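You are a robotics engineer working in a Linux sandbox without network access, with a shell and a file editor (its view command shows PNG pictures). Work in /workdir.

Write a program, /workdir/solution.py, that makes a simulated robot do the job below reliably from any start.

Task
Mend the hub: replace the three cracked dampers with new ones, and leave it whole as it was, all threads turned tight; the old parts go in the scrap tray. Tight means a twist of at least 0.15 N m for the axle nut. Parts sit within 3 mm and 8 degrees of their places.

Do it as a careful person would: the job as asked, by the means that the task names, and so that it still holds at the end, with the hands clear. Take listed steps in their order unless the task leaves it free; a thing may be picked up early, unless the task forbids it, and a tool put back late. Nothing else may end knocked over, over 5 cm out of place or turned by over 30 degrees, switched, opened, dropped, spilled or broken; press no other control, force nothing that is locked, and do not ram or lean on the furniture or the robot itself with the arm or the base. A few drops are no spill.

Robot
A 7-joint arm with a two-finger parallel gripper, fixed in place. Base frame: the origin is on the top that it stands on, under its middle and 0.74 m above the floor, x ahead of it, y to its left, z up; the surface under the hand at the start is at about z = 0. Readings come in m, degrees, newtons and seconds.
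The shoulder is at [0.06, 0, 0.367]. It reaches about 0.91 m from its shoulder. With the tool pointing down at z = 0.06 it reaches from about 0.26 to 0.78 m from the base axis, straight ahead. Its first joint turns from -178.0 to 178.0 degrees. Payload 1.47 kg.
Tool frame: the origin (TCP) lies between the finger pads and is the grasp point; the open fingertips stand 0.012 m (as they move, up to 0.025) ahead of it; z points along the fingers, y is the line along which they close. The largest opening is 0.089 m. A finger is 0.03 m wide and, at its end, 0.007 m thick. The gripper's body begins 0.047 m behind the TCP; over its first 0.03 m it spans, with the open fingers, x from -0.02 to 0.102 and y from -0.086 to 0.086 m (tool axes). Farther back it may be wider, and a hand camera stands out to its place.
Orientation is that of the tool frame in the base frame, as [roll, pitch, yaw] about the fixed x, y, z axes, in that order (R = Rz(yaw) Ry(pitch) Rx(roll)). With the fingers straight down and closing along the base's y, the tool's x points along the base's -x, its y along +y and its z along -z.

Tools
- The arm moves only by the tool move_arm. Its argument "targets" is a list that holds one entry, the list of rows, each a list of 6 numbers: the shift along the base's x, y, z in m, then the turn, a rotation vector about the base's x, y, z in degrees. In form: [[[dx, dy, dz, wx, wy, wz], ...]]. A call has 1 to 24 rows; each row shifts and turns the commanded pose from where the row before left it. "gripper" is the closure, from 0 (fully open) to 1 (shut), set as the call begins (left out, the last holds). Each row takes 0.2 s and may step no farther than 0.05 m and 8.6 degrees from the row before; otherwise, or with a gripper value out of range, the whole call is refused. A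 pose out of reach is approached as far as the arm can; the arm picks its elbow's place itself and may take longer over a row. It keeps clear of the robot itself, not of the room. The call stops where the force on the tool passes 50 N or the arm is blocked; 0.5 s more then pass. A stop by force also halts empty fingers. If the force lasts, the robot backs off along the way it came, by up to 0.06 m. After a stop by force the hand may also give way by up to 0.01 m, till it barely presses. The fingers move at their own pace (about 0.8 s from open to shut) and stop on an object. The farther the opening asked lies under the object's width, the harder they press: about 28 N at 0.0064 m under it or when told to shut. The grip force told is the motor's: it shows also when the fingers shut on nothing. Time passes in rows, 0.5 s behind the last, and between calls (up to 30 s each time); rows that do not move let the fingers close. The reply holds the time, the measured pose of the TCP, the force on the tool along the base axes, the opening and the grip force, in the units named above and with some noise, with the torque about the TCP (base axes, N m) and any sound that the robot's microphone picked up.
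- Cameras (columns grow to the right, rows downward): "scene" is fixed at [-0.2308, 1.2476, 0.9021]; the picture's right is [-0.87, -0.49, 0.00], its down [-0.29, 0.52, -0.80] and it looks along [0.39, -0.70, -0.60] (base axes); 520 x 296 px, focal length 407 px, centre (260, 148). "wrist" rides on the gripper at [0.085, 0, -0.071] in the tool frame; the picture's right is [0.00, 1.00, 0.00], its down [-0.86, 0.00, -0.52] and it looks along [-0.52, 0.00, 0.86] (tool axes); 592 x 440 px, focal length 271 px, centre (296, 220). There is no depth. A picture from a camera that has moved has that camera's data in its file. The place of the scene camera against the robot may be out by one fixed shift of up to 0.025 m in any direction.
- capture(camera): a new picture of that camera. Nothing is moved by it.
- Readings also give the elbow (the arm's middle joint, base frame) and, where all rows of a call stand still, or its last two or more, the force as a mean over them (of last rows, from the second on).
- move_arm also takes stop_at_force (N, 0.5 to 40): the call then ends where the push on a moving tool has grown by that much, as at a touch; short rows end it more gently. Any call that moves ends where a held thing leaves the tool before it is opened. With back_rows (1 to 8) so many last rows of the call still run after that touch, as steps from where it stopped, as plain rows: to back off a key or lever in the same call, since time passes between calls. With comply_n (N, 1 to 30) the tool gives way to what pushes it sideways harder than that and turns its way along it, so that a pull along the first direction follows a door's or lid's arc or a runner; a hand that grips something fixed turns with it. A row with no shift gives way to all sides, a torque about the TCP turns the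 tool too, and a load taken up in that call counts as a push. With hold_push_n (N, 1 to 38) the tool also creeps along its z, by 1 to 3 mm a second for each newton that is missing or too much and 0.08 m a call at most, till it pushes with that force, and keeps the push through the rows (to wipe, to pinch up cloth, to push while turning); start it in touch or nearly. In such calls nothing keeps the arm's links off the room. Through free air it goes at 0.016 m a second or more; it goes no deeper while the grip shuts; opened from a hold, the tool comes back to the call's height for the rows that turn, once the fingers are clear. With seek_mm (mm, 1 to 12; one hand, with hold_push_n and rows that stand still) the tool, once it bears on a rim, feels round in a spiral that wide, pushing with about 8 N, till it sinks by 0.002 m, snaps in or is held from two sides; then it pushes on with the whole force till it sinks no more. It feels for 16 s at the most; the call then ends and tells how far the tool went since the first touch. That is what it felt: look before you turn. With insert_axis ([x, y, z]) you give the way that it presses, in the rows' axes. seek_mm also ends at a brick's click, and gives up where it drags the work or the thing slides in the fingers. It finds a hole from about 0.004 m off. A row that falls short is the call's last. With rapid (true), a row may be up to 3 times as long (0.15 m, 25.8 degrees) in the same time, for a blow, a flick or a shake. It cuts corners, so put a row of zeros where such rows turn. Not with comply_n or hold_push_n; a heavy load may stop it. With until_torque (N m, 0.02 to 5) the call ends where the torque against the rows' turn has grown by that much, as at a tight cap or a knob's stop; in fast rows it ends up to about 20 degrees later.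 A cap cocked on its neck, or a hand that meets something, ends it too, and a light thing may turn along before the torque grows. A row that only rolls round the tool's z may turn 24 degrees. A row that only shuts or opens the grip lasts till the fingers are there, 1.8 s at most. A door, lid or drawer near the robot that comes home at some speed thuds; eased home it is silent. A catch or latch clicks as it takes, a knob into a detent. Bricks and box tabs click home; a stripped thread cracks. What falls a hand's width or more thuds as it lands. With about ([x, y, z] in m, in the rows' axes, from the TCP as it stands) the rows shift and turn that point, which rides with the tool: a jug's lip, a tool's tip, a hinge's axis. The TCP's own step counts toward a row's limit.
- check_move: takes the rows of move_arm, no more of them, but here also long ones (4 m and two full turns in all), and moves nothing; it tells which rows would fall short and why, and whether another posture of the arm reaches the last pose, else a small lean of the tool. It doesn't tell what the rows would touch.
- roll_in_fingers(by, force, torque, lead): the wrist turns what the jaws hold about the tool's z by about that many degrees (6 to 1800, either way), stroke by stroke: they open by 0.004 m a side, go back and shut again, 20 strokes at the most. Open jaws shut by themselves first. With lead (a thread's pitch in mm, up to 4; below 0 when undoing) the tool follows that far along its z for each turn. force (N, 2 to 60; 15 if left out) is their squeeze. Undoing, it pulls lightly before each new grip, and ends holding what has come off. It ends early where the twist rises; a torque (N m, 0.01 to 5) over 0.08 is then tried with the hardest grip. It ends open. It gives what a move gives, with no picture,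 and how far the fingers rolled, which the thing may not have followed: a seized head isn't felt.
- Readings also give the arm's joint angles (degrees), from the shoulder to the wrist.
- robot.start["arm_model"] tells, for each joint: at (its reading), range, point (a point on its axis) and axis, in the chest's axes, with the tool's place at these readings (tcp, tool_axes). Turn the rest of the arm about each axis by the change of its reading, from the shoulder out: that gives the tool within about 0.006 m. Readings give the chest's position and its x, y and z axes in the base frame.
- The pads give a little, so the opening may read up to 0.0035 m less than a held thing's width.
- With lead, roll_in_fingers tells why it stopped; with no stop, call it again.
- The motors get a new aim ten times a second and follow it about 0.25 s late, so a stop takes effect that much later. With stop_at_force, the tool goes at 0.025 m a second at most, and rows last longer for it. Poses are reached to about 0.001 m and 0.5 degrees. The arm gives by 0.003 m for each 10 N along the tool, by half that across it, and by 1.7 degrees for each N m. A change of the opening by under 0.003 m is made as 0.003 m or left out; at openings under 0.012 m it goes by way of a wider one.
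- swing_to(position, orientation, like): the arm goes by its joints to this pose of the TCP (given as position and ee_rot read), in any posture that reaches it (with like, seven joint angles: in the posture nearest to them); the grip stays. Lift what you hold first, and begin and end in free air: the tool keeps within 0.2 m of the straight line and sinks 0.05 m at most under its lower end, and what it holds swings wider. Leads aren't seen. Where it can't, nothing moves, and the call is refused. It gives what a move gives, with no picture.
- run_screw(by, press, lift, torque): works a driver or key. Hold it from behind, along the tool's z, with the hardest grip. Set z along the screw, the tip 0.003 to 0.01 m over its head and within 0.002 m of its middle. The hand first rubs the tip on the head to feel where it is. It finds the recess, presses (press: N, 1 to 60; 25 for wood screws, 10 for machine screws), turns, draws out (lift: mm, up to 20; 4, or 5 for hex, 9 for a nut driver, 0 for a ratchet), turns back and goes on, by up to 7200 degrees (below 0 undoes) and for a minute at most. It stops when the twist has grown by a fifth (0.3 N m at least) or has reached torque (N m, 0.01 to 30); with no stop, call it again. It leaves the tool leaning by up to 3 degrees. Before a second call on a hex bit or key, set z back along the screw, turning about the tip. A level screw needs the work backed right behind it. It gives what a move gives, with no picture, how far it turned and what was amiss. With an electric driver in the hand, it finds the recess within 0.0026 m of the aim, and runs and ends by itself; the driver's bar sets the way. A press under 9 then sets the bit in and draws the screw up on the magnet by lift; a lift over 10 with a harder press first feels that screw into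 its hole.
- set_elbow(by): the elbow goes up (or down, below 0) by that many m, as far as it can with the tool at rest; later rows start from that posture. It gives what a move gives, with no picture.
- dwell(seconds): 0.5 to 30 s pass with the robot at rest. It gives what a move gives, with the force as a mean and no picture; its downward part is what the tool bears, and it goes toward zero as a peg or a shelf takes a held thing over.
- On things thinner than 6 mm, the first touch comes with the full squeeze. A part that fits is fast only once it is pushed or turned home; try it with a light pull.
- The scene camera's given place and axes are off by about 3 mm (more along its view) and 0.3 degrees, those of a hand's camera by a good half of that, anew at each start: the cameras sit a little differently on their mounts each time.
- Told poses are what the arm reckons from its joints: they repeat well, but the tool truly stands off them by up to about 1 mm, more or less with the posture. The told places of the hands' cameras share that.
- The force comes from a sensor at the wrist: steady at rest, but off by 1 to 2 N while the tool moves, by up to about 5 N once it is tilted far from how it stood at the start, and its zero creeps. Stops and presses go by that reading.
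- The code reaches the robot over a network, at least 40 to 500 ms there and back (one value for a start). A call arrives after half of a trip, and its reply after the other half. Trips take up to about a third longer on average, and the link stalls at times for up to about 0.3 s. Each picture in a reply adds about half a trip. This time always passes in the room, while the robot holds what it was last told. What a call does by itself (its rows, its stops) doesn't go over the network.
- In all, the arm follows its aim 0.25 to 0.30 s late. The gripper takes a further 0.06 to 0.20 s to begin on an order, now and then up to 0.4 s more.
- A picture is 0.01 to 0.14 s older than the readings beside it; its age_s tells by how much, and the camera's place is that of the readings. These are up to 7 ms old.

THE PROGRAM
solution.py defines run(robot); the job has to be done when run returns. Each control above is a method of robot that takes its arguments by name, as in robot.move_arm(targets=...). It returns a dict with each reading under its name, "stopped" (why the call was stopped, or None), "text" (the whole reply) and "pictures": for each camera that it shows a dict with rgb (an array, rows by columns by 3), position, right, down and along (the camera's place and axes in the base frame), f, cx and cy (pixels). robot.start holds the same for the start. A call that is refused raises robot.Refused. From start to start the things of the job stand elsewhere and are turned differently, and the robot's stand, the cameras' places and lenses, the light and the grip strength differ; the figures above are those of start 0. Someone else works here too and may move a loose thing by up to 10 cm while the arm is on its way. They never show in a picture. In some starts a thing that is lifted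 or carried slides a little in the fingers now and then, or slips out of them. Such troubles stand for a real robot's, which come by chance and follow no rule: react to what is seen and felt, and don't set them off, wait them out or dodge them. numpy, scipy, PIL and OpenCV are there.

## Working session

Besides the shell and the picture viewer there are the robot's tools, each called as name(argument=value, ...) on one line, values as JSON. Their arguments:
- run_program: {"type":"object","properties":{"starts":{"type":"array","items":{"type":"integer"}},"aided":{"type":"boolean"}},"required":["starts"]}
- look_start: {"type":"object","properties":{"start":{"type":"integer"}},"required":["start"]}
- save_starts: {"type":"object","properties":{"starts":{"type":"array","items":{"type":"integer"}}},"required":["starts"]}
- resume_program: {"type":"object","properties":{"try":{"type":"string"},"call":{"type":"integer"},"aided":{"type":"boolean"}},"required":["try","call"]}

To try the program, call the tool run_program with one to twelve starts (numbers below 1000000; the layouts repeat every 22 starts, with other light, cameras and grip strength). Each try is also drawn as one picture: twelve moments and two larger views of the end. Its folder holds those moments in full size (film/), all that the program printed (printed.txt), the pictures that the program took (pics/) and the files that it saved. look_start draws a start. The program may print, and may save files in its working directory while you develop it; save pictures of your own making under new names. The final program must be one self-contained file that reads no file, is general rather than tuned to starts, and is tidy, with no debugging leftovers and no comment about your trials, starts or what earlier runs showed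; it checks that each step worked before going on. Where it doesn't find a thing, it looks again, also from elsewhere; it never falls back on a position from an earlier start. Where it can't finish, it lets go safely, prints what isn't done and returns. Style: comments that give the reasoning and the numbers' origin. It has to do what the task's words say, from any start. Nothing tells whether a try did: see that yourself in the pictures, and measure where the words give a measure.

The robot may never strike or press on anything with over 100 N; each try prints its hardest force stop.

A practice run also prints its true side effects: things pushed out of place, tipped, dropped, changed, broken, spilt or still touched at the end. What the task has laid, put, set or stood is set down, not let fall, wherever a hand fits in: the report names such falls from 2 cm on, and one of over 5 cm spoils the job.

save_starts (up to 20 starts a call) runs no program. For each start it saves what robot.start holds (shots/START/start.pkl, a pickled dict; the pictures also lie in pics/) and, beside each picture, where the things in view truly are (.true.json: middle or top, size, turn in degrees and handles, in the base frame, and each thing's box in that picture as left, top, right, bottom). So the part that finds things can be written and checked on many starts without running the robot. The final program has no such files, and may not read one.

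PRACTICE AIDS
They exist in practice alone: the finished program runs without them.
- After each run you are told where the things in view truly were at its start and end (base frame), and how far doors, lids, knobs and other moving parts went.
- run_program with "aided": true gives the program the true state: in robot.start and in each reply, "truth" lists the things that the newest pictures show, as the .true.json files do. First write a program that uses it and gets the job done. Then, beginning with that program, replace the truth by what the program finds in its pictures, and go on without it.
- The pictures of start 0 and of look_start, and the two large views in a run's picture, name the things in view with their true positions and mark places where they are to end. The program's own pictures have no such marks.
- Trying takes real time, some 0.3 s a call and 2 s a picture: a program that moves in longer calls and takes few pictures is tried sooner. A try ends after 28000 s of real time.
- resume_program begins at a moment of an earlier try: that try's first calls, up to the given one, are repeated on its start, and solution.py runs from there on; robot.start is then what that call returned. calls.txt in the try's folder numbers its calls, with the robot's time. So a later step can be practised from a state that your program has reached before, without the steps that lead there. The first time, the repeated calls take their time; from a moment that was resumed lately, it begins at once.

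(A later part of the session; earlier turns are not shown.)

```bash
cd /workdir && cat src/30_things.py src/40_room.py
```

```text
# ---------------------------------------------------------------------------------------------
# The things. Sizes are in m, measured in close pictures. A part's origin is under its middle.

POCKET_RADIUS, POCKET_FLOOR, HUB_TOP = 0.0367, 0.046, 0.060
SPROCKET_SEAT, SPACER_SEAT, NUT_SEAT, AXLE_TOP = 0.056, 0.098, 0.114, 0.131
BOLT_RADIUS, BOLT_TOP = 0.052, 0.0297
BOARD_TOP, TRAY_FLOOR, TRAY_RIM = 0.009, 0.004, 0.035

# A damper is two lobes, bevelled round both faces, and a web that joins them at the back. Its x
# runs out of the mouth of the slot between them, which in the hub is away from the axle.
LOBE = np.array([(-0.0140, -0.0051), (-0.0140, -0.0125), (0.0075, -0.0271), (0.0130, -0.0161), (0.0140, -0.0051)])
LOBE_FACE = np.array([(-0.0128, -0.0062), (-0.0128, -0.0118), (0.0070, -0.0252), (0.0117, -0.0157), (0.0127, -0.0062)])
WEB = np.array([(-0.0136, -0.005), (-0.0097, -0.005), (-0.0097, 0.005), (-0.0136, 0.005)])
NUT_PRISMS = [(ring(0.0125, 24), 0, 0.002, 'b'), (ring(0.011, 6), 0.002, 0.013, 'ts')]
SPACER_PRISMS = [(ring(0.0108, 28), 0, 0.016, 'tbs'), (ring(0.0071, 24)[::-1], 0, 0.016, 'tb')]
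# The sprocket's origin is under its lugs. Plate, holes in it, bolt heads, boss, the bearing's seal.
SPROCKET_PRISMS = ([(ring(0.070), 0.019, 0.0238, ''), (ring(0.046, 48)[::-1], 0.019, 0.024, 'tb')]
                   + [(ring(0.006, 12, 0.062 * level(a)[:2])[::-1], 0.019, 0.024, 'tb') for a in range(30, 360, 60)]
                   + [(ring(0.006, 6, BOLT_RADIUS * level(a)[:2], a), 0.024, BOLT_TOP, 't') for a in range(0, 360, 60)]
                   + [(ring(0.020), 0, 0.041, ''), (ring(0.017), 0.041, 0.042, 't')])
AXLE_PRISM = (ring(0.006, 16), HUB_TOP, AXLE_TOP, '')


def raised(prisms, height):
    return [(outline, z0 + height, z1 + height, edges) for outline, z0, z1, edges in prisms]


# The hub's origin is on the bench under the axle, its x toward a pocket.
CLOSED_HUB = Shape(raised(SPROCKET_PRISMS, SPROCKET_SEAT) + [(ring(0.012), SPACER_SEAT, 0.127, ''), AXLE_PRISM],
                   spacing=0.002)


def block(low, high, rounding=0.0, R=np.eye(3)):
    """An obstacle: a box between two corners (in the axes R), with its upright edges rounded."""
    return Pose(R @ np.add(low, high) / 2, R), np.subtract(high, low) / 2, rounding


def post(radius, bottom, top):
    return block((-radius, -radius, bottom), (radius, radius, top), radius)


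class Kind:
    """What a part looks like, how it can lie and how the jaws can take it.

    shape, fitted_shape, held_shape: what shows of it when it lies loose, in its place, and in the jaws.
    colour, areas: the patches (m^2) that give it away from afar. `sure`: the least rating that it gets close by.
    period: the turn about z after which it is the same; `two_sided` if also when turned over.
    downs: the directions (own frame) that can point down at rest, each with how often the part
        must be set down and taken anew from there till it is upright.
    holds: for each pair of faces or edges that can be pinched, their middle, the closing
        direction, the width, and two vectors from the middle to the sides of the patch touched.
    headings, tips: the grasps that can seat it take the first hold from straight above, with the
        tool's x at one of these headings and the fingertips this high over the part's bottom.
    """

    def __init__(self, name, shape, fitted_shape, blocks, colour, areas, sure, period, two_sided, downs, holds,
                 headings, tips, held_shape=None):
        self.name, self.shape, self.fitted_shape, self.blocks = name, shape, fitted_shape, blocks
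        self.colour, self.areas, self.sure, self.period, self.two_sided = colour, areas, sure, period, two_sided
        self.holds, self.headings, self.tips, self.width = holds, headings, tips, holds[0][2]
        self.held_shape = held_shape or shape
        self.low, self.high = shape.corners.min(0), shape.corners.max(0)
        self.middle = (self.low + self.high) / 2
        self.downs = unit([down for down, _ in downs])
        # All parts are their own mirror images in y.
        self.rests = [(turn(UP, yaw) @ (down * [1, y, z]), regrips)
                      for z in ((1, -1) if two_sided else (1,)) for down, (_, regrips) in zip(self.downs, downs)
                      for y in (1, -1) for yaw in range(0, 360, period)]

    def bottom(self, pose):
        return (pose @ self.shape.corners)[:, 2].min()

    def turned_over(self, pose):
        return pose @ Pose(2 * self.middle * UP, np.diag([1, -1, -1]))

    def laid(self, R, place, floor):
        """The pose with these axes that has the middle over `place` and the lowest point on the floor."""
        middle = R @ self.middle
        return Pose([place[0] - middle[0], place[1] - middle[1], floor - self.bottom(Pose(R=R))], R)

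    def restings(self, place, floor):
        """All ways to lie at a place, in steps of 10 degrees."""
        return [self.laid(turn(UP, yaw) @ swing_between(down, -UP), place, floor)
                for down in self.downs for yaw in range(0, self.period if abs(down[2]) == 1 else 360, 10)]

    def nearest_rest(self, R):
        """Let go with these axes: the turn by which it falls over, and the regrips that it then needs."""
        down, regrips = self.rests[np.argmin(np.round([down @ R[2] for down, _ in self.rests], 6))]
        return swing_between(R @ down, -UP), regrips


def damper_shape(colour, sunk=0.0, squeeze=1.0):
    """What shows of a damper that is `sunk` so deep in a pocket, or squeezed to this share of its width."""
    prisms = [(WEB, sunk, 0.0237, 't' if sunk else 'tb')]
    for side in (1, -1):
        lobe, face = (outline[::side] * [1, side * squeeze] for outline in (LOBE, LOBE_FACE))
        prisms += [(lobe, sunk or 0.0017, 0.0219, 's'), ((lobe, face), 0.0219, 0.0237, 'lt')]
        prisms += [] if sunk else [((face, lobe), 0, 0.0017, 'bu')]
    return Shape(prisms, colour, matt=True)


def damper_kind(name, colour):
    # It lies flat, on its mouth, on its back or on a flank; the jaws take its tips, mouth and back, or its faces.
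    # In a pocket its upper 0.01 stands out, and the fingertips stay 0.0017 over the hub.
    return Kind(name, damper_shape(colour), damper_shape(colour, sunk=HUB_TOP - POCKET_FLOOR),
                [block((-0.014, -0.027, 0), (0.014, 0.027, 0.024), 0.008)],
                colour, areas=(4e-4, 6e-3), sure=0.45, period=360, two_sided=True,
                downs=[(-UP, 0), ((1, 0, 0), 1), ((-1, 0, 0), 1), ((-0.557, 0.830, 0), 2)],
                holds=[((0.0075, 0, 0.012), (0, 1, 0), 0.053, (0.012 * UP, 0 * UP)),
                       ((0, 0, 0.012), (1, 0, 0), 0.0275, (0.012 * UP, (0, 0.008, 0))),
                       ((0, 0, 0.012), (0, 0, 1), 0.024, ((0.011, 0, 0), (0, 0.015, 0)))],
                headings=[0], tips=0.0157, held_shape=damper_shape(colour, squeeze=0.97))


NEW_DAMPER, OLD_DAMPER = damper_kind('new damper', 'black'), damper_kind('cracked damper', 'brown')
NUT = Kind('axle nut', Shape(NUT_PRISMS + [(ring(0.0064, 24)[::-1], 0, 0.013, 'tb')], 'gold'), Shape(NUT_PRISMS),
           [post(0.0125, 0, 0.013)], 'gold', areas=(8e-5, 1.2e-3), sure=0.4, period=60, two_sided=False,
           downs=[(-UP, 0), ((0, 0.99, 0.26), 1), (UP, 2)],
           holds=[((0, 0, 0.0075), level(a), 0.019, (0.0055 * UP, 0.005 * level(a + 90))) for a in (90, 30, 150)],
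           headings=range(0, 360, 60), tips=0.0045)
# Bare steel mirrors what is round it, so the spacer's shapes have no colour.
SPACER = Kind('spacer', Shape(SPACER_PRISMS), Shape(SPACER_PRISMS[:1] + [(ring(0.006, 16), 0.016, 0.033, '')]),
              [post(0.011, 0, 0.016)], 'grey', areas=(8e-5, 1.2e-3), sure=0.35, period=15, two_sided=True,
              downs=[(-UP, 0), ((1, 0, 0), 1)],
              holds=[((0, 0, 0.008), level(a), 0.022, (0.008 * UP, 0 * UP)) for a in range(90, 270, 15)],
              headings=range(0, 360, 15), tips=0.003)
SPROCKET = Kind('sprocket', *[Shape(SPROCKET_PRISMS, spacing=0.002)] * 2,
                [post(0.046, 0, 0.019), post(0.075, 0.019, 0.024), post(0.021, 0, 0.042)],
                'warm', areas=(2e-5, 3e-4), sure=0.45, period=120, two_sided=False, downs=[(-UP, 0)],
                holds=[((0, 0, 0.034), (0, 1, 0), 0.0415, (0.006 * UP, 0 * UP))], headings=range(0, 360, 15), tips=0.028)


# ---------------------------------------------------------------------------------------------
# The hand, as boxes in the tool's frame.

def fingertip(opening):
    """How far the fingertips stand ahead of the TCP: they swing forward on links as they close."""
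    return float(np.interp(opening, [0, 0.018, 0.036, 0.053, 0.071, 0.089], [0.0243, 0.025, 0.0242, 0.0223, 0.0183, 0.0122]))


def box_corners(low, high):
    return np.array([(x, y, z) for x in (low[0], high[0]) for y in (low[1], high[1]) for z in (low[2], high[2])])


def finger_boxes(opening):
    """Pad, knuckle and links of both fingers, each as two opposite corners."""
    gap, tip = opening / 2, fingertip(opening)
    parts = [(0.015, gap, gap + 0.010, tip - 0.030, tip), (0.016, gap, gap + 0.022, tip - 0.060, tip - 0.030),
             (0.020, gap - 0.002, max(gap + 0.042, 0.06), -0.085, tip - 0.052)]
    return [((-x, side * y0, z0), (x, side * y1, z1)) for x, y0, y1, z0, z1 in parts for side in (-1, 1)]


def blank_out(view, points, margin):
    """Mark as unusable what a convex thing with these corners covers, and `margin` pixels round it."""
    hull = cv2.convexHull(np.clip(view.project(points), -3000, 3000).round().astype(np.int32))
    cv2.fillConvexPoly(view.usable, hull, 0)
    cv2.polylines(view.usable, [hull], True, 0, 2 * margin + 1)


def blank_out_hand(view, opening, margin):
    for low, high in finger_boxes(opening):
        blank_out(view, view.tool @ box_corners(low, high), margin)
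    view.usable[-45:] = 0  # the gripper's body


# ---------------------------------------------------------------------------------------------
# Finding things.

def colour_mask(view, name):
    """The usable pixels of a colour. The bands are wide, as the light and the colour cast vary."""
    hue, sat, val = cv2.split(cv2.cvtColor(view.smoothed / 255, cv2.COLOR_RGB2HSV))
    blue = (hue > 175) & (hue < 220) & (sat > 0.13) & (val > 0.15)
    # The bench fills much of every picture and gives the level of the light.
    val = val / (np.percentile(val[blue], 60) if blue.sum() > 2000 else 0.58) * 0.58
    masks = {
        'blue': lambda: blue & (val > 0.2),
        'red': lambda: ((hue < 14) | (hue > 345)) & (sat > 0.35) & (val > 0.25),
        'wood': lambda: (hue > 20) & (hue < 46) & (sat > 0.2) & (sat < 0.62) & (val > 0.42),
        'white': lambda: (sat < 0.14) & (val > 0.58),
        'gold': lambda: (hue > 33) & (hue < 70) & (val > 0.12) & (sat > np.interp(hue, [38, 46], [0.58, 0.2])),
        'warm': lambda: view.smoothed[..., :2].min(2) - view.smoothed[..., 2] > 18,
        'black': lambda: (val < 0.25) & ((sat < 0.3) | (val < 0.15)),
        'brown': lambda: (hue > 12) & (hue < 38) & (sat > 0.3) & (val > 0.12) & (val < 0.62),
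        'grey': lambda: (sat < 0.16) & (val > 0.25),
    }
    return masks[name]() & (view.usable > 0)


def blobs(view, colour, height, areas):
    """Patches of a colour whose area (m^2, seen face on at this height) is within bounds.

    Gives each one's place at that height and the share of bench, board or tray round it, which
    tells a loose part from a drawing on the leaflet.
    """
    ground = colour_mask(view, 'blue') | colour_mask(view, 'wood') | colour_mask(view, 'red')
    count, labels, stats, centres = cv2.connectedComponentsWithStats(colour_mask(view, colour).astype(np.uint8))
    found = []
    for i in np.flatnonzero(stats[1:, 4] >= 4) + 1:
        place = view.at_height(centres[i], height)
        ray = place - view.camera.p
        depth = ray @ view.camera.R[:, 2]
        area = stats[i, 4] * (depth / view.f) ** 2 * depth / np.linalg.norm(ray)
        if areas[0] < area < areas[1] and depth < 1.2:
            x, y, w, h = stats[i, :4]
            window = np.s_[max(y - 8, 0):y + h + 8, max(x - 8, 0):x + w + 8]
            patch = (labels[window] == i).astype(np.uint8)
            band = cv2.dilate(patch, np.ones((13, 13))) > cv2.dilate(patch, np.ones((5, 5)))
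            found.append((place, ground[window][band].mean()))
    return found


def find_bolt_circle(view, height):
    """Poses of the sprocket (yaw to within 60 degrees) that put its bolts on gold spots, best first."""
    spots = np.array([place for place, _ in blobs(view, SPROCKET.colour, height + BOLT_TOP - 0.001, SPROCKET.areas)])
    found = []
    for a in spots:
        for b in spots:
            if abs(np.linalg.norm(b - a) - BOLT_RADIUS) < 0.007:
                centre = a + turn(UP, 60) @ (b - a)
                bolts = centre + np.array([turn(UP, k) @ (a - centre) for k in range(0, 360, 60)])
                gaps = np.linalg.norm(bolts[:, None] - spots, axis=2)
                hit = gaps.min(1) < 0.007
                if hit.sum() >= 4:
                    seen = spots[gaps.argmin(1)[hit]]
                    centre = centre + (seen - bolts[hit]).mean(0)
                    yaw = np.degrees(np.angle(np.sum(((seen - centre) @ [1, 1j, 0]) ** 6))) / 6
                    found.append((hit.sum(), Pose.upright([centre[0], centre[1], height], yaw)))
    return [pose for _, pose in sorted(found, key=lambda f: -f[0])]


def rectangle(half_x, half_y, z, n=5):
    """Points round a level rectangle."""
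    corners = np.array([(-half_x, -half_y, z), (half_x, -half_y, z), (half_x, half_y, z), (-half_x, half_y, z)])
    return np.vstack([np.linspace(a, b, n, endpoint=False) for a, b in zip(corners, np.roll(corners, -1, 0))])


def locate(views, colour, inside, outside, period, near, within):
    """Find a big thing of one colour by trying all places and yaws, coarsely at first.

    `inside` are points on it (own frame), `outside` points on the bench just beside it.
    Gives the pose and a score, which is near 2 where all the points are seen and agree.
    """
    maps = []
    for view in views:
        own, bench = (colour_mask(view, name).astype(np.float32) for name in (colour, 'blue'))
        maps.append(cv2.GaussianBlur(np.dstack([own - bench, bench - own, view.usable.astype(np.float32)]), (0, 0), 1.5))

    def scores(places, yaw):
        total = 0
        for k, points in enumerate((inside, outside)):
            points = places[:, None] + points @ turn(UP, yaw).T
            seen = sum(view.sample(image, view.project(points)) for view, image in zip(views, maps))
            total = total + (seen[..., k] / np.maximum(seen[..., 2], 1)).mean(1)
        return total

    def best(places, yaws):
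        table = np.array([scores(places, yaw) for yaw in yaws])
        i, j = np.unravel_index(table.argmax(), table.shape)
        return table[i, j], places[j], yaws[i]

    def grid(centre, half, step):
        ticks = np.arange(-half, half + 1e-9, step)
        return np.array([(centre[0] + x, centre[1] + y, 0) for x in ticks for y in ticks])

    starts = sorted((best(grid(near, within, 0.025), [yaw]) for yaw in np.arange(0, period, 10)), key=lambda s: -s[0])
    results = []
    for score, place, yaw in starts[:4]:
        for step in (0.012, 0.006, 0.003, 0.0015):
            score, place, yaw = best(grid(place, 3 * step, step), yaw + np.arange(-2, 3) * step * 300)
        results.append((score, place, yaw))
    score, place, yaw = max(results, key=lambda s: s[0])
    return Pose.upright(place, yaw), score


def find_tray(views, near, within):
    return locate(views, 'red', np.vstack([rectangle(0.094, 0.074, TRAY_RIM), rectangle(0.05, 0.04, TRAY_FLOOR, 2)]),
                  rectangle(0.108, 0.088, TRAY_RIM), 180, near, within)


def find_board(views, near, within):
    return locate(views, 'wood', np.vstack([rectangle(0.104, 0.104, BOARD_TOP), rectangle(0.05, 0.05, BOARD_TOP, 2)]),
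                  rectangle(0.117, 0.117, BOARD_TOP), 90, near, within)


# The leaflet is a sheet 0.42 wide and 0.305 long that leans back by 30 degrees. Its origin is
# the middle of its lower edge, with y pointing back.
LEAFLET_SLOPE = np.array([0, 0.5, 0.866])


def find_leaflet(views, near, within):
    def on_sheet(across, up):
        return [np.array([x, 0, 0]) + s * LEAFLET_SLOPE for x in across for s in up]

    inside = on_sheet(np.linspace(-0.2, 0.2, 9), [0.008, 0.295]) + on_sheet([-0.203, 0.203], np.linspace(0.03, 0.25, 6))
    outside = [(x, -0.008, 0) for x in np.linspace(-0.2, 0.2, 9)] + on_sheet([-0.222, 0.222], [0.0, 0.02, 0.04])
    return locate(views, 'white', np.array(inside), np.array(outside), 360, near, within)


def silhouette(view, shape, pose):
    mask = np.zeros(view.usable.shape, np.uint8)
    for solid in shape.solids:
        low, high = (np.round(view.project(pose @ rim) * 16).astype(np.int32) for rim in solid)
        for face in [high, *np.stack([low, np.roll(low, -1, 0), np.roll(high, -1, 0), high], 1)]:
            cv2.fillPoly(mask, [face], 1, shift=4)
    return mask


def overlap(shape, pose, views):
    """How well the part's colour fills its silhouette and stays within it, 0 to 1."""
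    shares = []
    for view in views:
        body = silhouette(view, shape, pose) & view.usable
        colour = colour_mask(view, shape.colour)
        if body.any():
            core, wide = (op(body, np.ones((3, 3))) > 0 for op in (cv2.erode, cv2.dilate))
            spill = colour & ~wide & (cv2.dilate(body, np.ones((15, 15))) > 0)
            shares.append((colour & core).sum() / (core.sum() + spill.sum() + 1))
    return float(np.mean(shares)) if shares else 0.0


def best_shifts(view, shape, poses, reach):
    """For each pose, the shift (pixels, up to `reach`) that best lays its edges on like edges in the view."""
    dx, dy = (cv2.Sobel(view.smoothed, cv2.CV_32F, *order) / 8 for order in ((1, 0), (0, 1)))
    gain = view.usable / (20 + np.linalg.norm(view.smoothed, axis=2))
    edges = []
    for angle in np.arange(12) * np.pi / 12:
        along, across = (np.linalg.norm(dx * np.cos(a) + dy * np.sin(a), axis=2) * gain for a in (angle, angle + np.pi / 2))
        contrast = np.maximum(along - 1.5 * across, 0)
        response = cv2.GaussianBlur(cv2.dilate(contrast ** 2 / (contrast ** 2 + 0.05 ** 2), np.ones((2, 2))), (0, 0), 1)
        edges.append(np.pad(response, reach))
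    results = []
    for pose in poses:
        points, normals, outline = view.edge_points(shape, pose)
        total = np.zeros((2 * reach + 1,) * 2, np.float32)
        bins = np.round(np.arctan2(normals[:, 1], normals[:, 0]) * 12 / np.pi).astype(int) % 12
        for (u, v), k, weight in zip(view.project(pose @ points).round().astype(int), bins, 1 + 2 * outline):
            total += weight * edges[k][v:v + 2 * reach + 1, u:u + 2 * reach + 1]
        v, u = np.unravel_index(total.argmax(), total.shape)
        results.append((total[v, u] / (np.sum(1 + 2 * outline) + 20), np.array([u, v]) - reach))
    return results


def rate(shape, pose, views):
    """How sure it is that the shape lies so, 0 to 1."""
    return match(shape, pose, views) * (np.sqrt(overlap(shape, pose, views)) if shape.colour else 1)


def best_fit(shape, poses, views, within, slack, axes=np.eye(3)):
    """The best fit, and its rating, from any of these poses shifted by up to `within` in the last view."""
    view, middle = views[-1], shape.corners.mean(0)
    reach = int(within * view.f / np.linalg.norm(poses[0].p - view.camera.p)) + 1
    ranked = sorted(zip(best_shifts(view, shape, poses, reach), poses), key=lambda r: -r[0][0])
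    results = []
    for (_, shift), pose in ranked[:12]:
        point = pose @ middle
        pose = pose.shifted(view.at_height(view.project(point) + shift, point[2]) - point)
        pose = fit(shape, pose, views, slack, axes=axes)[0]
        results.append((pose, rate(shape, pose, views)))
    return max(results, key=lambda r: r[1])


# ---------------------------------------------------------------------------------------------
# The room, as far as the arm has to keep clear of it.

SHOULDER = np.array([0.06, 0.0, 0.0])
# The robot's own plate, which overhangs the bench, its column, and the mast behind it.
STAND_BLOCKS = [block((-0.145, -0.125, 0), (0.145, 0.23, 0.102)), block((-0.02, -0.08, 0), (0.14, 0.08, 0.42), 0.08),
                block((-0.14, 0.15, 0), (-0.08, 0.21, 1.2), 0.03)]
HUB_BLOCKS = [post(0.08, 0, 0.008), post(0.066, 0, 0.05), post(0.058, 0, 0.06), post(0.006, 0, AXLE_TOP)]
BOARD_BLOCKS = [block((-0.112, -0.112, 0), (0.112, 0.112, BOARD_TOP))]
# The tray's walls are taken 0.01 thick, to allow for how well its place is known.
TRAY_BLOCKS = ([block((-0.1, -0.08, 0), (0.1, 0.08, TRAY_FLOOR))]
               + [block((x - 0.005, -0.083, 0), (x + 0.005, 0.083, TRAY_RIM)) for x in (-0.098, 0.098)]
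               + [block((-0.103, y - 0.005, 0), (0.103, y + 0.005, TRAY_RIM)) for y in (-0.078, 0.078)])
LEAFLET_BLOCKS = [block((-0.22, -0.008, 0), (0.22, 0.04, 0.315), R=turn([1, 0, 0], -30)),
                  block((-0.22, 0.12, 0), (0.22, 0.21, 0.265))]
CLOTH_TOP = 0.055


def azimuth(point):
    return heading_of(point - SHOULDER)


def span(points, point):
    """The level distance."""
    return np.linalg.norm((np.asarray(points) - point)[..., :2], axis=-1)


class Thing:
    """Something that takes up room. While it is not `known`, its pose only says where to look first."""

    def __init__(self, blocks, pose, known=True):
        self.blocks, self.pose, self.known = blocks, pose, known

    def gaps(self, points):
        """The distance from each point to it, below 0 inside."""
        local, gaps = self.pose.inverse() @ points, np.inf
        for frame, half, rounding in self.blocks:
            x, y, z = (np.abs((local - frame.p) @ frame.R) - half + [rounding, rounding, 0]).T
            across = np.hypot(np.maximum(x, 0), np.maximum(y, 0)) + np.minimum(np.maximum(x, y), 0) - rounding
            gaps = np.minimum(gaps, np.hypot(np.maximum(across, 0), np.maximum(z, 0)) + np.minimum(np.maximum(across, z), 0))
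        return gaps


class Part(Thing):
    """A thing that is handled. `fitted` tells that it sits in the hub or on its axle."""

    def __init__(self, kind, pose, fitted=False):
        super().__init__(kind.blocks, pose, known=fitted)
        self.kind, self.fitted = kind, fitted

    @property
    def middle(self):
        return self.pose @ self.kind.middle


class Room:
    """The things found so far, and maps of the bench in square cells."""

    CELL, CORNER = 0.005, -0.95

    def __init__(self):
        self.stand = Thing(STAND_BLOCKS, Pose())
        self.things, self.out_of_bounds = [self.stand], [self.stand]
        ticks = np.arange(self.CORNER, 1.0, self.CELL)
        self.cells = np.dstack([*np.meshgrid(ticks, ticks), np.zeros((len(ticks),) * 2)])
        self.bare = np.zeros(self.cells.shape[:2], bool)
        self.to_cloth = self.to_edge = np.ones(self.bare.shape)

    def add(self, thing):
        self.things.append(thing)
        return thing

    def lookup(self, grid, points):
        index = np.clip(np.round((points[..., :2] - self.CORNER) / self.CELL).astype(int), 0, len(grid) - 1)
        return grid[index[..., 1], index[..., 0]]

    def depth_in(self, mask):
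        """How far each cell lies inside the mask."""
        return cv2.distanceTransform(mask.astype(np.uint8), cv2.DIST_L2, 5) * self.CELL

    def map_bench(self, views):
        """A cell is bare if any view shows blue there, and under the yellow cloth if all that see it agree."""
        def count(masks, height):
            return sum(v.sample(m.astype(np.float32), v.project(self.cells + height * UP)) > 0.5 for v, m in zip(views, masks))

        blue = (count([colour_mask(v, 'blue') for v in views], 0) > 0) | self.bare
        blue = cv2.morphologyEx(blue.astype(np.uint8), cv2.MORPH_CLOSE, np.ones((3, 3)))
        _, labels, stats, _ = cv2.connectedComponentsWithStats(blue)
        if len(stats) > 1:
            hull = cv2.convexHull(cv2.findNonZero((labels == 1 + stats[1:, 4].argmax()).astype(np.uint8)))
            self.to_edge = self.depth_in(cv2.fillConvexPoly(np.zeros_like(blue), hull, 1))
            self.bare = (blue > 0) & (self.to_edge > 0)
        yellow, seen = count([colour_mask(v, 'gold') for v in views], 0.015), count([v.usable for v in views], 0.015)
        # Patches under 0.03 m across are the nut and the bolts.
        cloth = cv2.morphologyEx(((yellow > 0) & (yellow >= seen)).astype(np.uint8), cv2.MORPH_OPEN, np.ones((6, 6)))
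        self.to_cloth = self.depth_in(cloth == 0)

    def gaps(self, points, without=None):
        """The distance from each point to the nearest thing on the bench."""
        return np.min([thing.gaps(points) for thing in self.things if thing.known and thing is not without], axis=0)

    def solid(self, points):
        """Which of the points are in the bench or in a thing that is big enough to bear a part."""
        big = [t for t in self.things if t.known and (not isinstance(t, Part) or t.kind is SPROCKET)]
        return np.min([points[:, 2]] + [thing.gaps(points) for thing in big], axis=0) < 1e-6

    def clearance(self, spheres, without=None, floor=0.0, cloth=True):
        """The least gap between these spheres (x, y, z, radius) and anything else."""
        points = spheres[:, :3]
        gaps = np.minimum(self.gaps(points, without), points[:, 2] - floor)
        if cloth:
            gaps = np.minimum(gaps, np.maximum(self.lookup(self.to_cloth, points), points[:, 2] - CLOTH_TOP))
        return (gaps - spheres[:, 3]).min()

    def floor(self, place):
        """The height of what a part at this place would lie on."""
        heights = np.arange(0, 0.1, 0.0005)
        return heights[self.solid(np.array([(place[0], place[1], z) for z in heights]))].max()

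    def sighted(self, eye, place, height):
        """Where a part seen toward `place` has its middle, `height` over what bears it; None off the bench."""
        ray = (place - eye) / (eye[2] - place[2])
        points = eye + ray * np.append(np.arange(0, eye[2], 0.002), eye[2])[:, None]
        hit = points[self.solid(points).argmax()]
        if self.lookup(self.to_edge, hit) > 0 and all(thing.gaps(hit[None])[0] > 0.015 for thing in self.out_of_bounds):
            return hit - ray * height
        return None

    def free_places(self, radius, near, shunned):
        """Bare places in easy reach for a part of this radius, each with a cost, best first.

        Best is close to `near`, with room for the hand, and well off the `shunned` points and the bench's edge.
        """
        places = self.cells[::3, ::3].reshape(-1, 3)
        places = places[(np.abs(span(places, SHOULDER) - 0.48) < 0.17) & self.lookup(self.bare, places)]
        gaps = [self.gaps(places + z * UP) for z in (0.003, 0.025)] + [self.lookup(self.depth_in(self.bare), places)]
        room = np.min(gaps, axis=0) - radius
        costs = (span(places, near) + 4 * np.maximum(0.045 - room, 0)
                 + 3 * np.maximum(0.11 - self.lookup(self.to_edge, places), 0)
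                 + sum(2 * np.maximum(0.145 + radius - span(places, point), 0) for point in shunned))
        return [(costs[i], places[i]) for i in np.argsort(costs) if room[i] > 0.012]
```

```bash
cd /workdir && cat src/50_arm.py
```

```text
# ---------------------------------------------------------------------------------------------
# The arm.

FULL_OPENING = 0.089
ROW_GRAIN = np.repeat([0.0001, 0.1], 3)


class Mishap(Exception):
    """A step went wrong; another try may mend it."""


def pointing_down(heading, pitch=0.0):
    """The tool's axes with the camera on this side; `pitch` swings the fingers toward that side."""
    return turn(UP, heading) @ turn([0, 1, 0], -pitch) @ np.diag([1.0, -1.0, -1.0])


def backed_off(tool, distance):
    return tool.shifted(-distance * tool.R[:, 2])


def placed(pose, spheres):
    return np.c_[pose @ spheres[:, :3], spheres[:, 3]]


@functools.lru_cache
def hand_spheres(opening):
    """The hand in the tool's frame: points on the pads, small spheres on the links, the palm, the body and the camera."""
    rows = []
    for i, corners in enumerate(finger_boxes(opening)):
        ticks = [np.linspace(a, b, 2 + int(abs(b - a) / (0.012 if i < 2 else 0.025))) for a, b in zip(*corners)]
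        rows += [(x, y, z, 0 if i < 2 else 0.005) for x in ticks[0] for y in ticks[1] for z in ticks[2]]
    rows += [(0, y, -0.067, 0.02) for y in (-0.02, 0.02)] + [(0, 0, z, 0.048) for z in (-0.12, -0.15, -0.19, -0.24)]
    rows += [(0.083, y, -0.072, 0.026) for y in (-0.025, 0, 0.025)] + [(0.065, 0, -0.11, 0.035)]
    return np.array(rows)


class Chain:
    """The arm's joints, from the robot's own model of them."""

    def __init__(self, start):
        model, chest = start['arm_model'], np.array(start['chest position'])
        self.zero, self.points = np.array(model['at']), model['point'] + chest
        self.axes = model['axis'] / np.linalg.norm(model['axis'], axis=1)[:, None]
        self.tool = Pose(model['tcp'] + chest, Rotation.from_matrix(np.transpose(model['tool_axes'])).as_matrix())
        # Plans leave each joint 10 degrees, and keep the elbow bent: at 40 degrees it has 0.015 m to give.
        self.limits = (np.array(model['range']) + [10, -10]).T
        self.limits[0, 3] = 40

    def forward(self, angles):
        """The tool's pose, and a point on and the direction of each joint's axis."""
        R, shift, points, axes = np.eye(3), np.zeros(3), [], []
        for point, axis, angle in zip(self.points, self.axes, np.radians(angles - self.zero)):
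            points.append(R @ point + shift)
            axes.append(R @ axis)
            R = R @ cv2.Rodrigues(axis * angle)[0]
            shift = points[-1] - R @ point
        return Pose(shift, R) @ self.tool, np.array(points), np.array(axes)

    def solve(self, pose, seed=None):
        """Joint angles for a tool pose, or None. Without a seed: the plain posture, elbow up."""
        if seed is None:
            toward = azimuth(backed_off(pose, 0.2).p)
            seed = [toward, 20, 0, 110, 0, 50, wrap(toward - pose.yaw)]
        angles = np.clip(seed, *self.limits)
        for _ in range(30):
            tool, points, axes = self.forward(angles)
            # A radian counts as 0.3 m.
            error = np.r_[pose.p - tool.p, 0.3 * cv2.Rodrigues(pose.R @ tool.R.T)[0].ravel()]
            if np.linalg.norm(error) < 3e-4:
                return angles
            slopes = np.vstack([np.cross(axes, tool.p - points).T, 0.3 * axes.T])
            for _ in range(2):
                step = np.degrees(slopes.T @ np.linalg.solve(slopes @ slopes.T + 1e-4 * np.eye(6), error))
                slopes[:, np.where(step > 0, angles >= self.limits[1], angles <= self.limits[0])] = 0
            angles = np.clip(angles + step / max(1, np.abs(step).max() / 25), *self.limits)
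        return None

    def spheres(self, angles, hand):
        """The hand, the forearm, and the elbow's motor, which stands out to the right, at these angles."""
        tool, points, axes = self.forward(angles)
        arm = np.vstack([np.linspace(points[5], points[3], 6), points[3] - 0.06 * axes[3]])
        return np.vstack([placed(tool, hand), np.c_[arm, np.full(7, 0.06)]])


class Arm:
    """The robot's calls. `pose` is the measured pose; `aim` the commanded one, from which the rows count."""

    def __init__(self, robot):
        self.robot, self.chain = robot, Chain(robot.start)
        self.width = 0.0  # of what the jaws hold
        self.note(robot.start, None)

    def note(self, reply, aim):
        self.reply, self.opening, self.joints = reply, reply['grip_width'], np.array(reply['joint angles'])
        self.pose = Pose(reply['position'], Rotation.from_euler('xyz', reply['ee_rot'], degrees=True).as_matrix())
        # The robot drops an aim that it cannot get to, and takes up the measured pose.
        self.aim = aim if aim and np.linalg.norm(aim.p - self.pose.p) < 0.006 else self.pose
        if self.opening < self.width - 0.006:
            self.width = 0.0
            raise Mishap('the part slipped')

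    def step(self, shift=(0, 0, 0), rotation=(0, 0, 0), pace=0.04, turn_pace=8.0, **options):
        """Move by a shift and a turn, so far a row at the most. Tells whether the move was stopped."""
        count = max(1, int(np.ceil(max(np.linalg.norm(shift) / pace, np.linalg.norm(rotation) / turn_pace) - 1e-6)))
        # The robot rounds each row, so the way is marked out on its grain: then the errors do not add up.
        marks = np.round(np.linspace(0, np.r_[shift, rotation], count + 1) / ROW_GRAIN) * ROW_GRAIN
        for done in range(0, count, 24):
            rows = np.diff(marks[done:done + 25], axis=0).round(4)
            reply = self.robot.move_arm(targets=[rows.tolist()], **options)
            way = rows.sum(0) * np.repeat([1, np.pi / 180], 3)
            if not reply['stopped']:
                self.note(reply, self.aim.nudged(way))
                continue
            # After a touch the aim lies on the rows' line, as far along as the tool got.
            share = (reply['position'] - self.aim.p) @ way[:3] / max(way[:3] @ way[:3], 1e-9)
            self.note(reply, self.aim.nudged(share * way) if 'stop_at_force' in options else None)
            return True
        return False

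    def toward(self, goal, pace=0.04, **options):
        return self.step(goal.p - self.aim.p, rotation_vector(goal.R @ self.aim.R.T), pace, **options)

    def glide(self, goal, pace=0.04, **options):
        """Go straight to a pose that is expected to be free."""
        if self.toward(goal, pace, **options) or np.linalg.norm(goal.p - self.pose.p) > 0.006:
            raise Mishap('the hand was held up on its way')

    def swing(self, goal, angles):
        """Go to a pose by the joints. Tells whether the robot found a way."""
        orientation = Rotation.from_matrix(goal.R).as_euler('xyz', degrees=True)
        try:
            reply = self.robot.swing_to(position=goal.p.tolist(), orientation=orientation.tolist(), like=angles.tolist())
        except self.robot.Refused:
            return False
        self.note(reply, goal)
        if reply['stopped']:
            raise Mishap('the arm was held up on its way')
        return True

    def open(self, opening):
        self.width = 0.0
        self.step(gripper=max(0.0, 1 - opening / FULL_OPENING))

    def shut(self):
        """Shut the jaws; gives the width of what they hold, 0 if nothing (the thinnest part is 0.013)."""
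        self.step(gripper=1.0)
        self.width = self.opening if self.opening > 0.008 else 0.0
        return self.width

    def load(self):
        """The upward force on the tool, as a mean at rest."""
        self.note(self.robot.dwell(seconds=0.5), self.aim)
        return self.reply['mean force'][2]

    def picture(self):
        # A picture is up to 0.14 s older than the pose that is told with it: let the arm come to rest.
        time.sleep(0.3)
        return self.robot.capture(camera='wrist')['pictures']['wrist']
```

```bash
cd /workdir && cat src/60_worker.py
```

```text
# ---------------------------------------------------------------------------------------------
# Taking parts up and setting them down.

PLAY = 0.016  # the jaws come and go this much wider than the part
HOVER = 0.06  # from this far back the camera sees a part clear of the fingers
SIGHT = np.array([-0.33, 0, 0.944])  # the line of sight, in the tool's frame, that is best clear of them
FLAT = [0.003, 0.003, 0, 0, 0, 5]  # the slack of a part that lies on something level
LOOSE = [0.004, 0.004, 0.004, 8, 8, 8]  # and of one that may lean
BERTH = 0.018  # what a swing leaves between the hand and anything else
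TOUCH = 4.0  # N; twice what the force reads wrong by in motion


def seating_grasps(kind):
    """Poses of the tool, in the part's frame, with which the part can be put in its place."""
    above = [kind.holds[0][0][0], 0, kind.tips + fingertip(kind.width)]
    return [Pose(above, pointing_down(heading)) for heading in kind.headings]


def other_grasps(kind, pose):
    """Any grasp that leans by under 60 degrees: the tool's pose, the width, and the share of the hold that the pads cover."""
    for middle, axis, width, sides in kind.holds:
        middle, axis = pose @ middle, pose.R @ axis
        patch = np.array([(a, b) for a in np.linspace(-1, 1, 9) for b in np.linspace(-1, 1, 7)]) @ np.array(sides) @ pose.R.T
        if abs(axis[2]) > 0.65:
            continue
        for y in (axis, -axis):
            for pitch in range(-50, 51, 10):
                z = turn(y, pitch) @ (y * y[2] - UP) / np.sqrt(1 - y[2] ** 2)
                R = np.c_[np.cross(y, z), y, z]
                for aside in np.arange(-0.012, 0.013, 0.004):
                    for depth in np.arange(0.010, -0.006, -0.002):
                        x, _, ahead = (patch @ R + [aside, 0, -depth]).T
                        share = np.mean((np.abs(x) < 0.014) & (ahead < -0.001))
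                        if share > 0.2 and z[2] < -0.5:
                            yield Pose(middle - R @ [aside, 0, fingertip(width) - depth], R), width, share


def releases(kind, grip, width):
    """Ways to set down a part that is held so, best first: a cost, and the tool's pose over a place at the origin.

    A part that is let go within 30 degrees of a rest drops onto it (the spacer tips back up to 54, a damper up to 41).
    """
    found = []
    for pitch in range(-30, 61, 10):
        R = pointing_down(0, pitch)
        fall, regrips = kind.nearest_rest(R @ grip.R)
        lean = angle_between(fall[2], UP)
        if lean < 6:
            R, lean = fall @ R, 0
        tool = kind.laid(R @ grip.R, np.zeros(3), 0) @ grip.inverse()
        hand = placed(tool, hand_spheres(round(width, 3)))
        drop = max(0, 0.0015 - (hand[:, 2] - hand[:, 3]).min())
        if lean <= 30 and drop < 0.01:
            found.append((10 * regrips + lean / 10 + abs(pitch) / 30 + 500 * drop, tool.shifted(drop * UP)))
    return sorted(found, key=lambda f: f[0])


class Worker:
    """Moves about the room, looks for parts, takes them up and sets them down."""

    def __init__(self, robot):
        self.arm, self.room = Arm(robot), Room()
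        self.mount = None  # the camera's true seat, once it is measured
        self.held = self.grip = None  # the part in the jaws, and its pose in the tool's frame
        self.chosen, self.failed = None, []
        # Swings stay above this height: over the leaflet till that is found, then over all that is loose.
        self.lowest = 0.36

    def is_free(self, tool, openings, without=None, margin=0.001, cloth=True):
        """Whether the arm reaches this pose without touching anything."""
        hand = np.vstack([hand_spheres(round(opening, 3)) for opening in openings])
        if self.room.clearance(placed(tool, hand), without, cloth=cloth) < margin:
            return False
        angles = self.arm.chain.solve(tool)
        return angles is not None and self.room.clearance(self.arm.chain.spheres(angles, hand), without, cloth=cloth) >= margin

    def choose(self, options, without=None, cloth=True):
        """Of (cost, tool pose, width), the cheapest that is free, with its way in. What has failed twice is left out."""
        def failures(tool):
            return sum(np.linalg.norm(tool.p - other.p) < 0.01 and np.abs(tool.R - other.R).max() < 0.2 for other in self.failed)

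        def has_room(tool):
            """A held part, raised off its floor, keeps 0.006 from its neighbours."""
            return not self.held or self.room.gaps(tool @ self.grip @ self.held.kind.shape.corners + 0.008 * UP).min() > 0.006

        for _, tool, width in sorted(options, key=lambda option: option[0]):
            if failures(tool) < 2 and has_room(tool) and all(
                    self.is_free(backed_off(tool, back), (width, width + PLAY), without, cloth=cloth)
                    for back in (0, HOVER, HOVER / 3)):
                self.chosen = tool
                return tool, width
        return None

    def lifted(self, pose, height, hand, seed=None):
        """The pose lifted to this height and till the hand is clear, drawn in if need be, with its joint angles."""
        pose = pose.shifted(max(height - pose.p[2], 0) * UP)
        while self.room.clearance(placed(pose, hand), floor=self.lowest) < BERTH + 0.003:
            pose = pose.shifted(0.005 * UP)
        for inward in (0, 0.03, 0.08, 0.15):
            higher = pose.shifted(-inward * level(azimuth(pose.p)))
            angles = self.arm.chain.solve(higher, seed)
            if angles is not None:
                return higher, angles
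        raise Mishap('a place is out of reach')

    def travel(self, goal):
        """Go up, swing across and come down; as low as is clear, so that a part that slips has least far to fall."""
        hand = hand_spheres(round(self.arm.opening, 3))
        if self.held:
            ticks = [np.linspace(a, b, 2 + int((b - a) / 0.025)) for a, b in zip(self.held.kind.low, self.held.kind.high)]
            hand = np.vstack([hand, placed(self.grip, np.stack(np.meshgrid(*ticks, [0.0]), -1).reshape(-1, 4))])
        refusals = 0
        for height in np.arange(0.09, 0.6, 0.02):
            start, first = self.lifted(self.arm.aim, height, hand, self.arm.joints)
            end, last = self.lifted(goal, height, hand)
            # Each step of the check moves the hand by about 0.02 m.
            count = 2 + int(np.abs((last - first) / [1.5, 1.5, 2, 2, 4, 4, 10]).max())
            # A swing sinks by 0.05 at the most: from 0.5 up, whatever way the robot takes is over all things.
            if height > 0.5 or all(self.room.clearance(self.arm.chain.spheres(angles, hand), floor=self.lowest) > BERTH
                                   for angles in np.linspace(first, last, count)):
                if np.linalg.norm(start.p - self.arm.aim.p) > 0.001:
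                    self.arm.glide(start)
                if self.arm.swing(end, last):
                    break
                refusals += 1
                if refusals == 5:
                    raise Mishap('the arm finds no way')
        if np.linalg.norm(goal.p - end.p) > 0.001:
            self.arm.glide(goal, 0.03)

    def look(self):
        """A view with the hand blanked out. What it holds is measured first, as it may have slid."""
        view = View(self.arm.picture(), self.mount or Pose())
        blank_out_hand(view, self.arm.opening, 3 if self.mount else 8)
        if self.held:
            self.measure_grip(view)
            blank_out(view, view.tool @ self.grip @ self.held.kind.shape.corners, 3)
        return view

    def measure_grip(self, view):
        """Between flat pads a part can only slide along the tool's x and z and turn about its y."""
        kind, pose, axes = self.held.kind, view.tool @ self.grip, view.tool.R
        shape, middle = kind.held_shape, pose @ kind.middle
        steady = fit(shape, pose, [view], [0.001, 0.0005, 0.0003, 0.3, 1, 2], (4, 3, 2, 1.5), axes)[0]
        turned = [Pose(middle, turn(axes[:, 1], a) @ pose.R) @ Pose(-kind.middle) for a in range(-30, 31, 10)]
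        slid, rating = best_fit(shape, turned, [view], 0.012, [0.003, 0.0005, 0.003, 0.3, 6, 2], axes)
        # One picture tells the distance poorly, so a shift along the line of sight is no sign of a slide.
        aside = np.linalg.norm(np.cross(slid @ kind.middle - steady @ kind.middle, unit(middle - view.camera.p)))
        has_slid = (rating > max(kind.sure, 1.15 * rate(shape, steady, [view]))
                    and (aside > 0.001 or np.linalg.norm(rotation_vector(slid.R @ steady.R.T)) > 6))
        self.grip = view.tool.inverse() @ (slid if has_slid else steady)

    def look_at(self, point, distance, side=0):
        """Look at a point from above, with the camera to one side; the hand leans where it would not reach."""
        toward = azimuth(point)
        for more in (0, 0.06, 0.12, 0.2):
            for lean in (0, 15, 30, 45, 60):
                R = turn(level(toward + 90), -lean) @ pointing_down(toward + side)
                tool = Pose(point - R @ (CAMERA.p + (distance + more) * SIGHT), R)
                if self.is_free(tool, [FULL_OPENING], margin=0.025):
                    self.travel(tool)
                    return self.look()
        return None

    def overview(self, toward):
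        """Look over the bench from high up, as close to the robot (so off the walls) as the mast lets the arm come."""
        toward = np.clip(toward, -150, 105)
        self.travel(Pose(SHOULDER + 0.44 * level(toward) + 0.5 * UP, pointing_down(toward, 35)))
        return self.look()

    def sightings(self, kind, views):
        """Places on the bench where a part of this kind may be, each with how doubtful it is (0 to 1)."""
        for view in views:
            if kind is SPROCKET:
                seen = [(pose.p, 1) for z in (0, 0.03, 0.06) for pose in find_bolt_circle(view, z)[:1]]
            else:
                seen = [(self.room.sighted(view.camera.p, place, kind.middle[2]), share)
                        for place, share in blobs(view, kind.colour, kind.middle[2], kind.areas)]
            yield from ((place, 1 - share) for place, share in seen if place is not None)

    def find(self, part, views=()):
        """Look for a part: in these views, round where it was last, then over the whole bench."""
        guess = part.middle * [1, 1, 0]
        passed = [thing.middle for thing in self.room.things if isinstance(thing, Part) and thing.known]

        def searches():
            yield views, 0.5
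            for side in (0, 90):
                yield [view for view in [self.look_at(guess, 0.33, side)] if view], 0.5
            yield [self.overview(azimuth(guess) + side) for side in (0, -35, 35)], 1.0

        for found, most_doubt in searches():
            seen = sorted(self.sightings(part.kind, found), key=lambda s: span(s[0], guess) + 0.5 * s[1])
            for place in [place for place, doubt in seen if doubt <= most_doubt][:12]:
                if all(span(place, other) > 0.02 for other in passed):
                    passed.append(place)
                    if self.examine(part, place):
                        return
        raise Mishap(f'the {part.kind.name} is not to be found')

    def examine(self, part, place):
        """Look at a place from two sides, which gives height and lean too. Tells whether the part is there."""
        kind = part.kind
        views = [view for view in (self.look_at(place, 0.2, side) for side in (-60, 60)) if view]
        if not views:
            return False
        pose, _ = best_fit(kind.shape, kind.restings(place, self.room.floor(place)), views, 0.02, LOOSE)
        # Top and bottom look much alike unless the height is held. It is likeliest that a part
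        # lies flat and right way up, so the other ways have to fit better by some hundredths.
        options = []
        for face in (pose, kind.turned_over(pose)):
            for start, slack, odds in ((self.settled(kind, face), FLAT, 1), (face, LOOSE, 0.9)):
                option = fit(kind.shape, start, views, slack)[0]
                options.append((rate(kind.shape, option, views) * (odds - 0.05 * (option.tilt > 120)), option))
        rating, pose = max(options, key=lambda option: option[0])
        if rating > kind.sure:
            part.pose, part.known, part.fitted = pose, True, False
        return part.known

    def settled(self, kind, pose):
        """Where a part comes to rest from this pose."""
        middle = pose @ kind.middle
        pose = kind.laid(kind.nearest_rest(pose.R)[0] @ pose.R, middle, self.room.floor(middle))
        return kind.turned_over(pose) if kind.two_sided and pose.tilt > 120 else pose

    def confirm(self, part):
        """Look whether a loose part is still where it is thought to be, and correct its place."""
        pose, rating = best_fit(part.kind.shape, [part.pose], [self.look()], 0.008, FLAT)
        if rating < part.kind.sure:
            part.known, self.chosen = False, None
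            raise Mishap(f'the {part.kind.name} is not where it was')
        part.pose = pose

    def choose_grasp(self, part, side):
        """A grasp that can seat the part if there is one, else the one that brings it nearest to upright."""
        kind = part.kind

        def twist(tool):
            return abs(wrap(tool.yaw - azimuth(tool.p) - side)) / 180

        def others():
            for tool, width, share in other_grasps(kind, part.pose):
                hand = placed(tool, hand_spheres(width))
                if (hand[:, 2] - hand[:, 3]).min() > 0.001:
                    for cost, _ in releases(kind, tool.inverse() @ part.pose, width)[:1]:
                        yield cost + angle_between(tool.R[:, 2], -UP) / 30 + 2 * (1 - share) + twist(tool), tool, width

        seating = [(twist(tool), tool, kind.width) for tool in (part.pose @ grasp for grasp in seating_grasps(kind))]
        # The cloth is soft and its outline is rough: at a pinch the fingers may brush it.
        for cloth in (True, False):
            choice = self.choose(seating, part, cloth) or (kind is not SPROCKET and self.choose(others(), part, cloth))
            if choice:
                return part.pose.inverse() @ choice[0], choice[1]
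        raise Mishap(f'the fingers cannot get at the {kind.name}')

    def pinch(self, part, side=0):
        """Shut the jaws on a part, by choice with the camera this far round from pointing outward."""
        grasp, width = self.choose_grasp(part, side)
        self.travel(backed_off(part.pose @ grasp, HOVER))
        self.arm.open(width + PLAY)
        if not part.fitted:
            self.confirm(part)
        tool = part.pose @ grasp
        # The hand is in line with the part before the fingers get to it.
        if not self.arm.toward(backed_off(tool, 0.035), 0.005, stop_at_force=TOUCH):
            self.arm.toward(tool, 0.004, stop_at_force=TOUCH)
        # The pads give by up to 0.0035; the nut is 0.006 wider over its flange.
        if np.linalg.norm(tool.p - self.arm.pose.p) > 0.003 or not -0.004 < self.arm.shut() - width < 0.007:
            part.known = False
            raise Mishap(f'the jaws missed the {part.kind.name}')

    def lift(self, part, height):
        """Lift the part in the jaws slowly, till its bottom is at this height."""
        grip = self.arm.pose.inverse() @ part.pose
        self.held, self.grip = part, grip.shifted([0, -(grip @ part.kind.middle)[1], 0])
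        part.known = part.fitted = False
        self.chosen = None
        self.arm.glide(self.arm.aim.shifted((height - part.kind.bottom(part.pose)) * UP), 0.012)
        self.look()

    def held_bottom(self):
        return self.held.kind.bottom(self.arm.pose @ self.grip)

    def let_go(self):
        """Open the jaws and draw back; gives the part, at the pose that it was let go in."""
        part, self.held = self.held, None
        part.pose = self.arm.pose @ self.grip
        self.arm.open(self.arm.opening + PLAY)
        self.arm.glide(backed_off(self.arm.aim, HOVER), 0.015)
        return part

    def set_down(self, places, check=None):
        """Set the held part down at the best of (cost, place). `check` gets the view from over that place."""
        kind, width = self.held.kind, self.arm.width
        options = [(cost + 10 * dearness + abs(side) / 300, Pose.upright(place, azimuth(place) + side) @ tool, width)
                   for cost, tool in releases(kind, self.grip, width)[:4]
                   for dearness, place in places[:60] for side in range(-150, 151, 15)]
        choice = self.choose(options)
        if not choice:
            raise Mishap(f'there is no room for the {kind.name}')
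        tool = choice[0]
        self.travel(tool.shifted(HOVER * UP))
        view = self.look()
        if check:
            check(view)
        floor = self.room.floor(tool @ self.grip @ kind.middle)
        if not self.arm.toward(tool.shifted(0.012 * UP), 0.005, stop_at_force=TOUCH):
            self.arm.toward(tool.shifted(-0.012 * UP), 0.002, stop_at_force=TOUCH)
        if self.held_bottom() > floor + 0.012:
            self.failed.append(tool)
            raise Mishap(f'something is in the way of the {kind.name}')
        self.chosen = None
        part = self.let_go()
        part.pose, part.known = self.settled(kind, part.pose), True
        self.confirm(part)

    def recover(self):
        """After a mishap: keep hold of a part that is still in the jaws, else open them and draw back."""
        if self.chosen:
            self.failed.append(self.chosen)
        self.chosen, self.arm.width = None, 0.0
        if self.held and not self.arm.shut():
            self.held.pose, self.held = self.arm.pose @ self.grip, None
        if not self.held:
            if self.arm.reply['finger_force'] > 2:
                self.arm.open(self.arm.opening + PLAY)
            if self.arm.pose.p[2] < 0.2:
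                self.arm.toward(backed_off(self.arm.aim, 0.03), 0.015)
```

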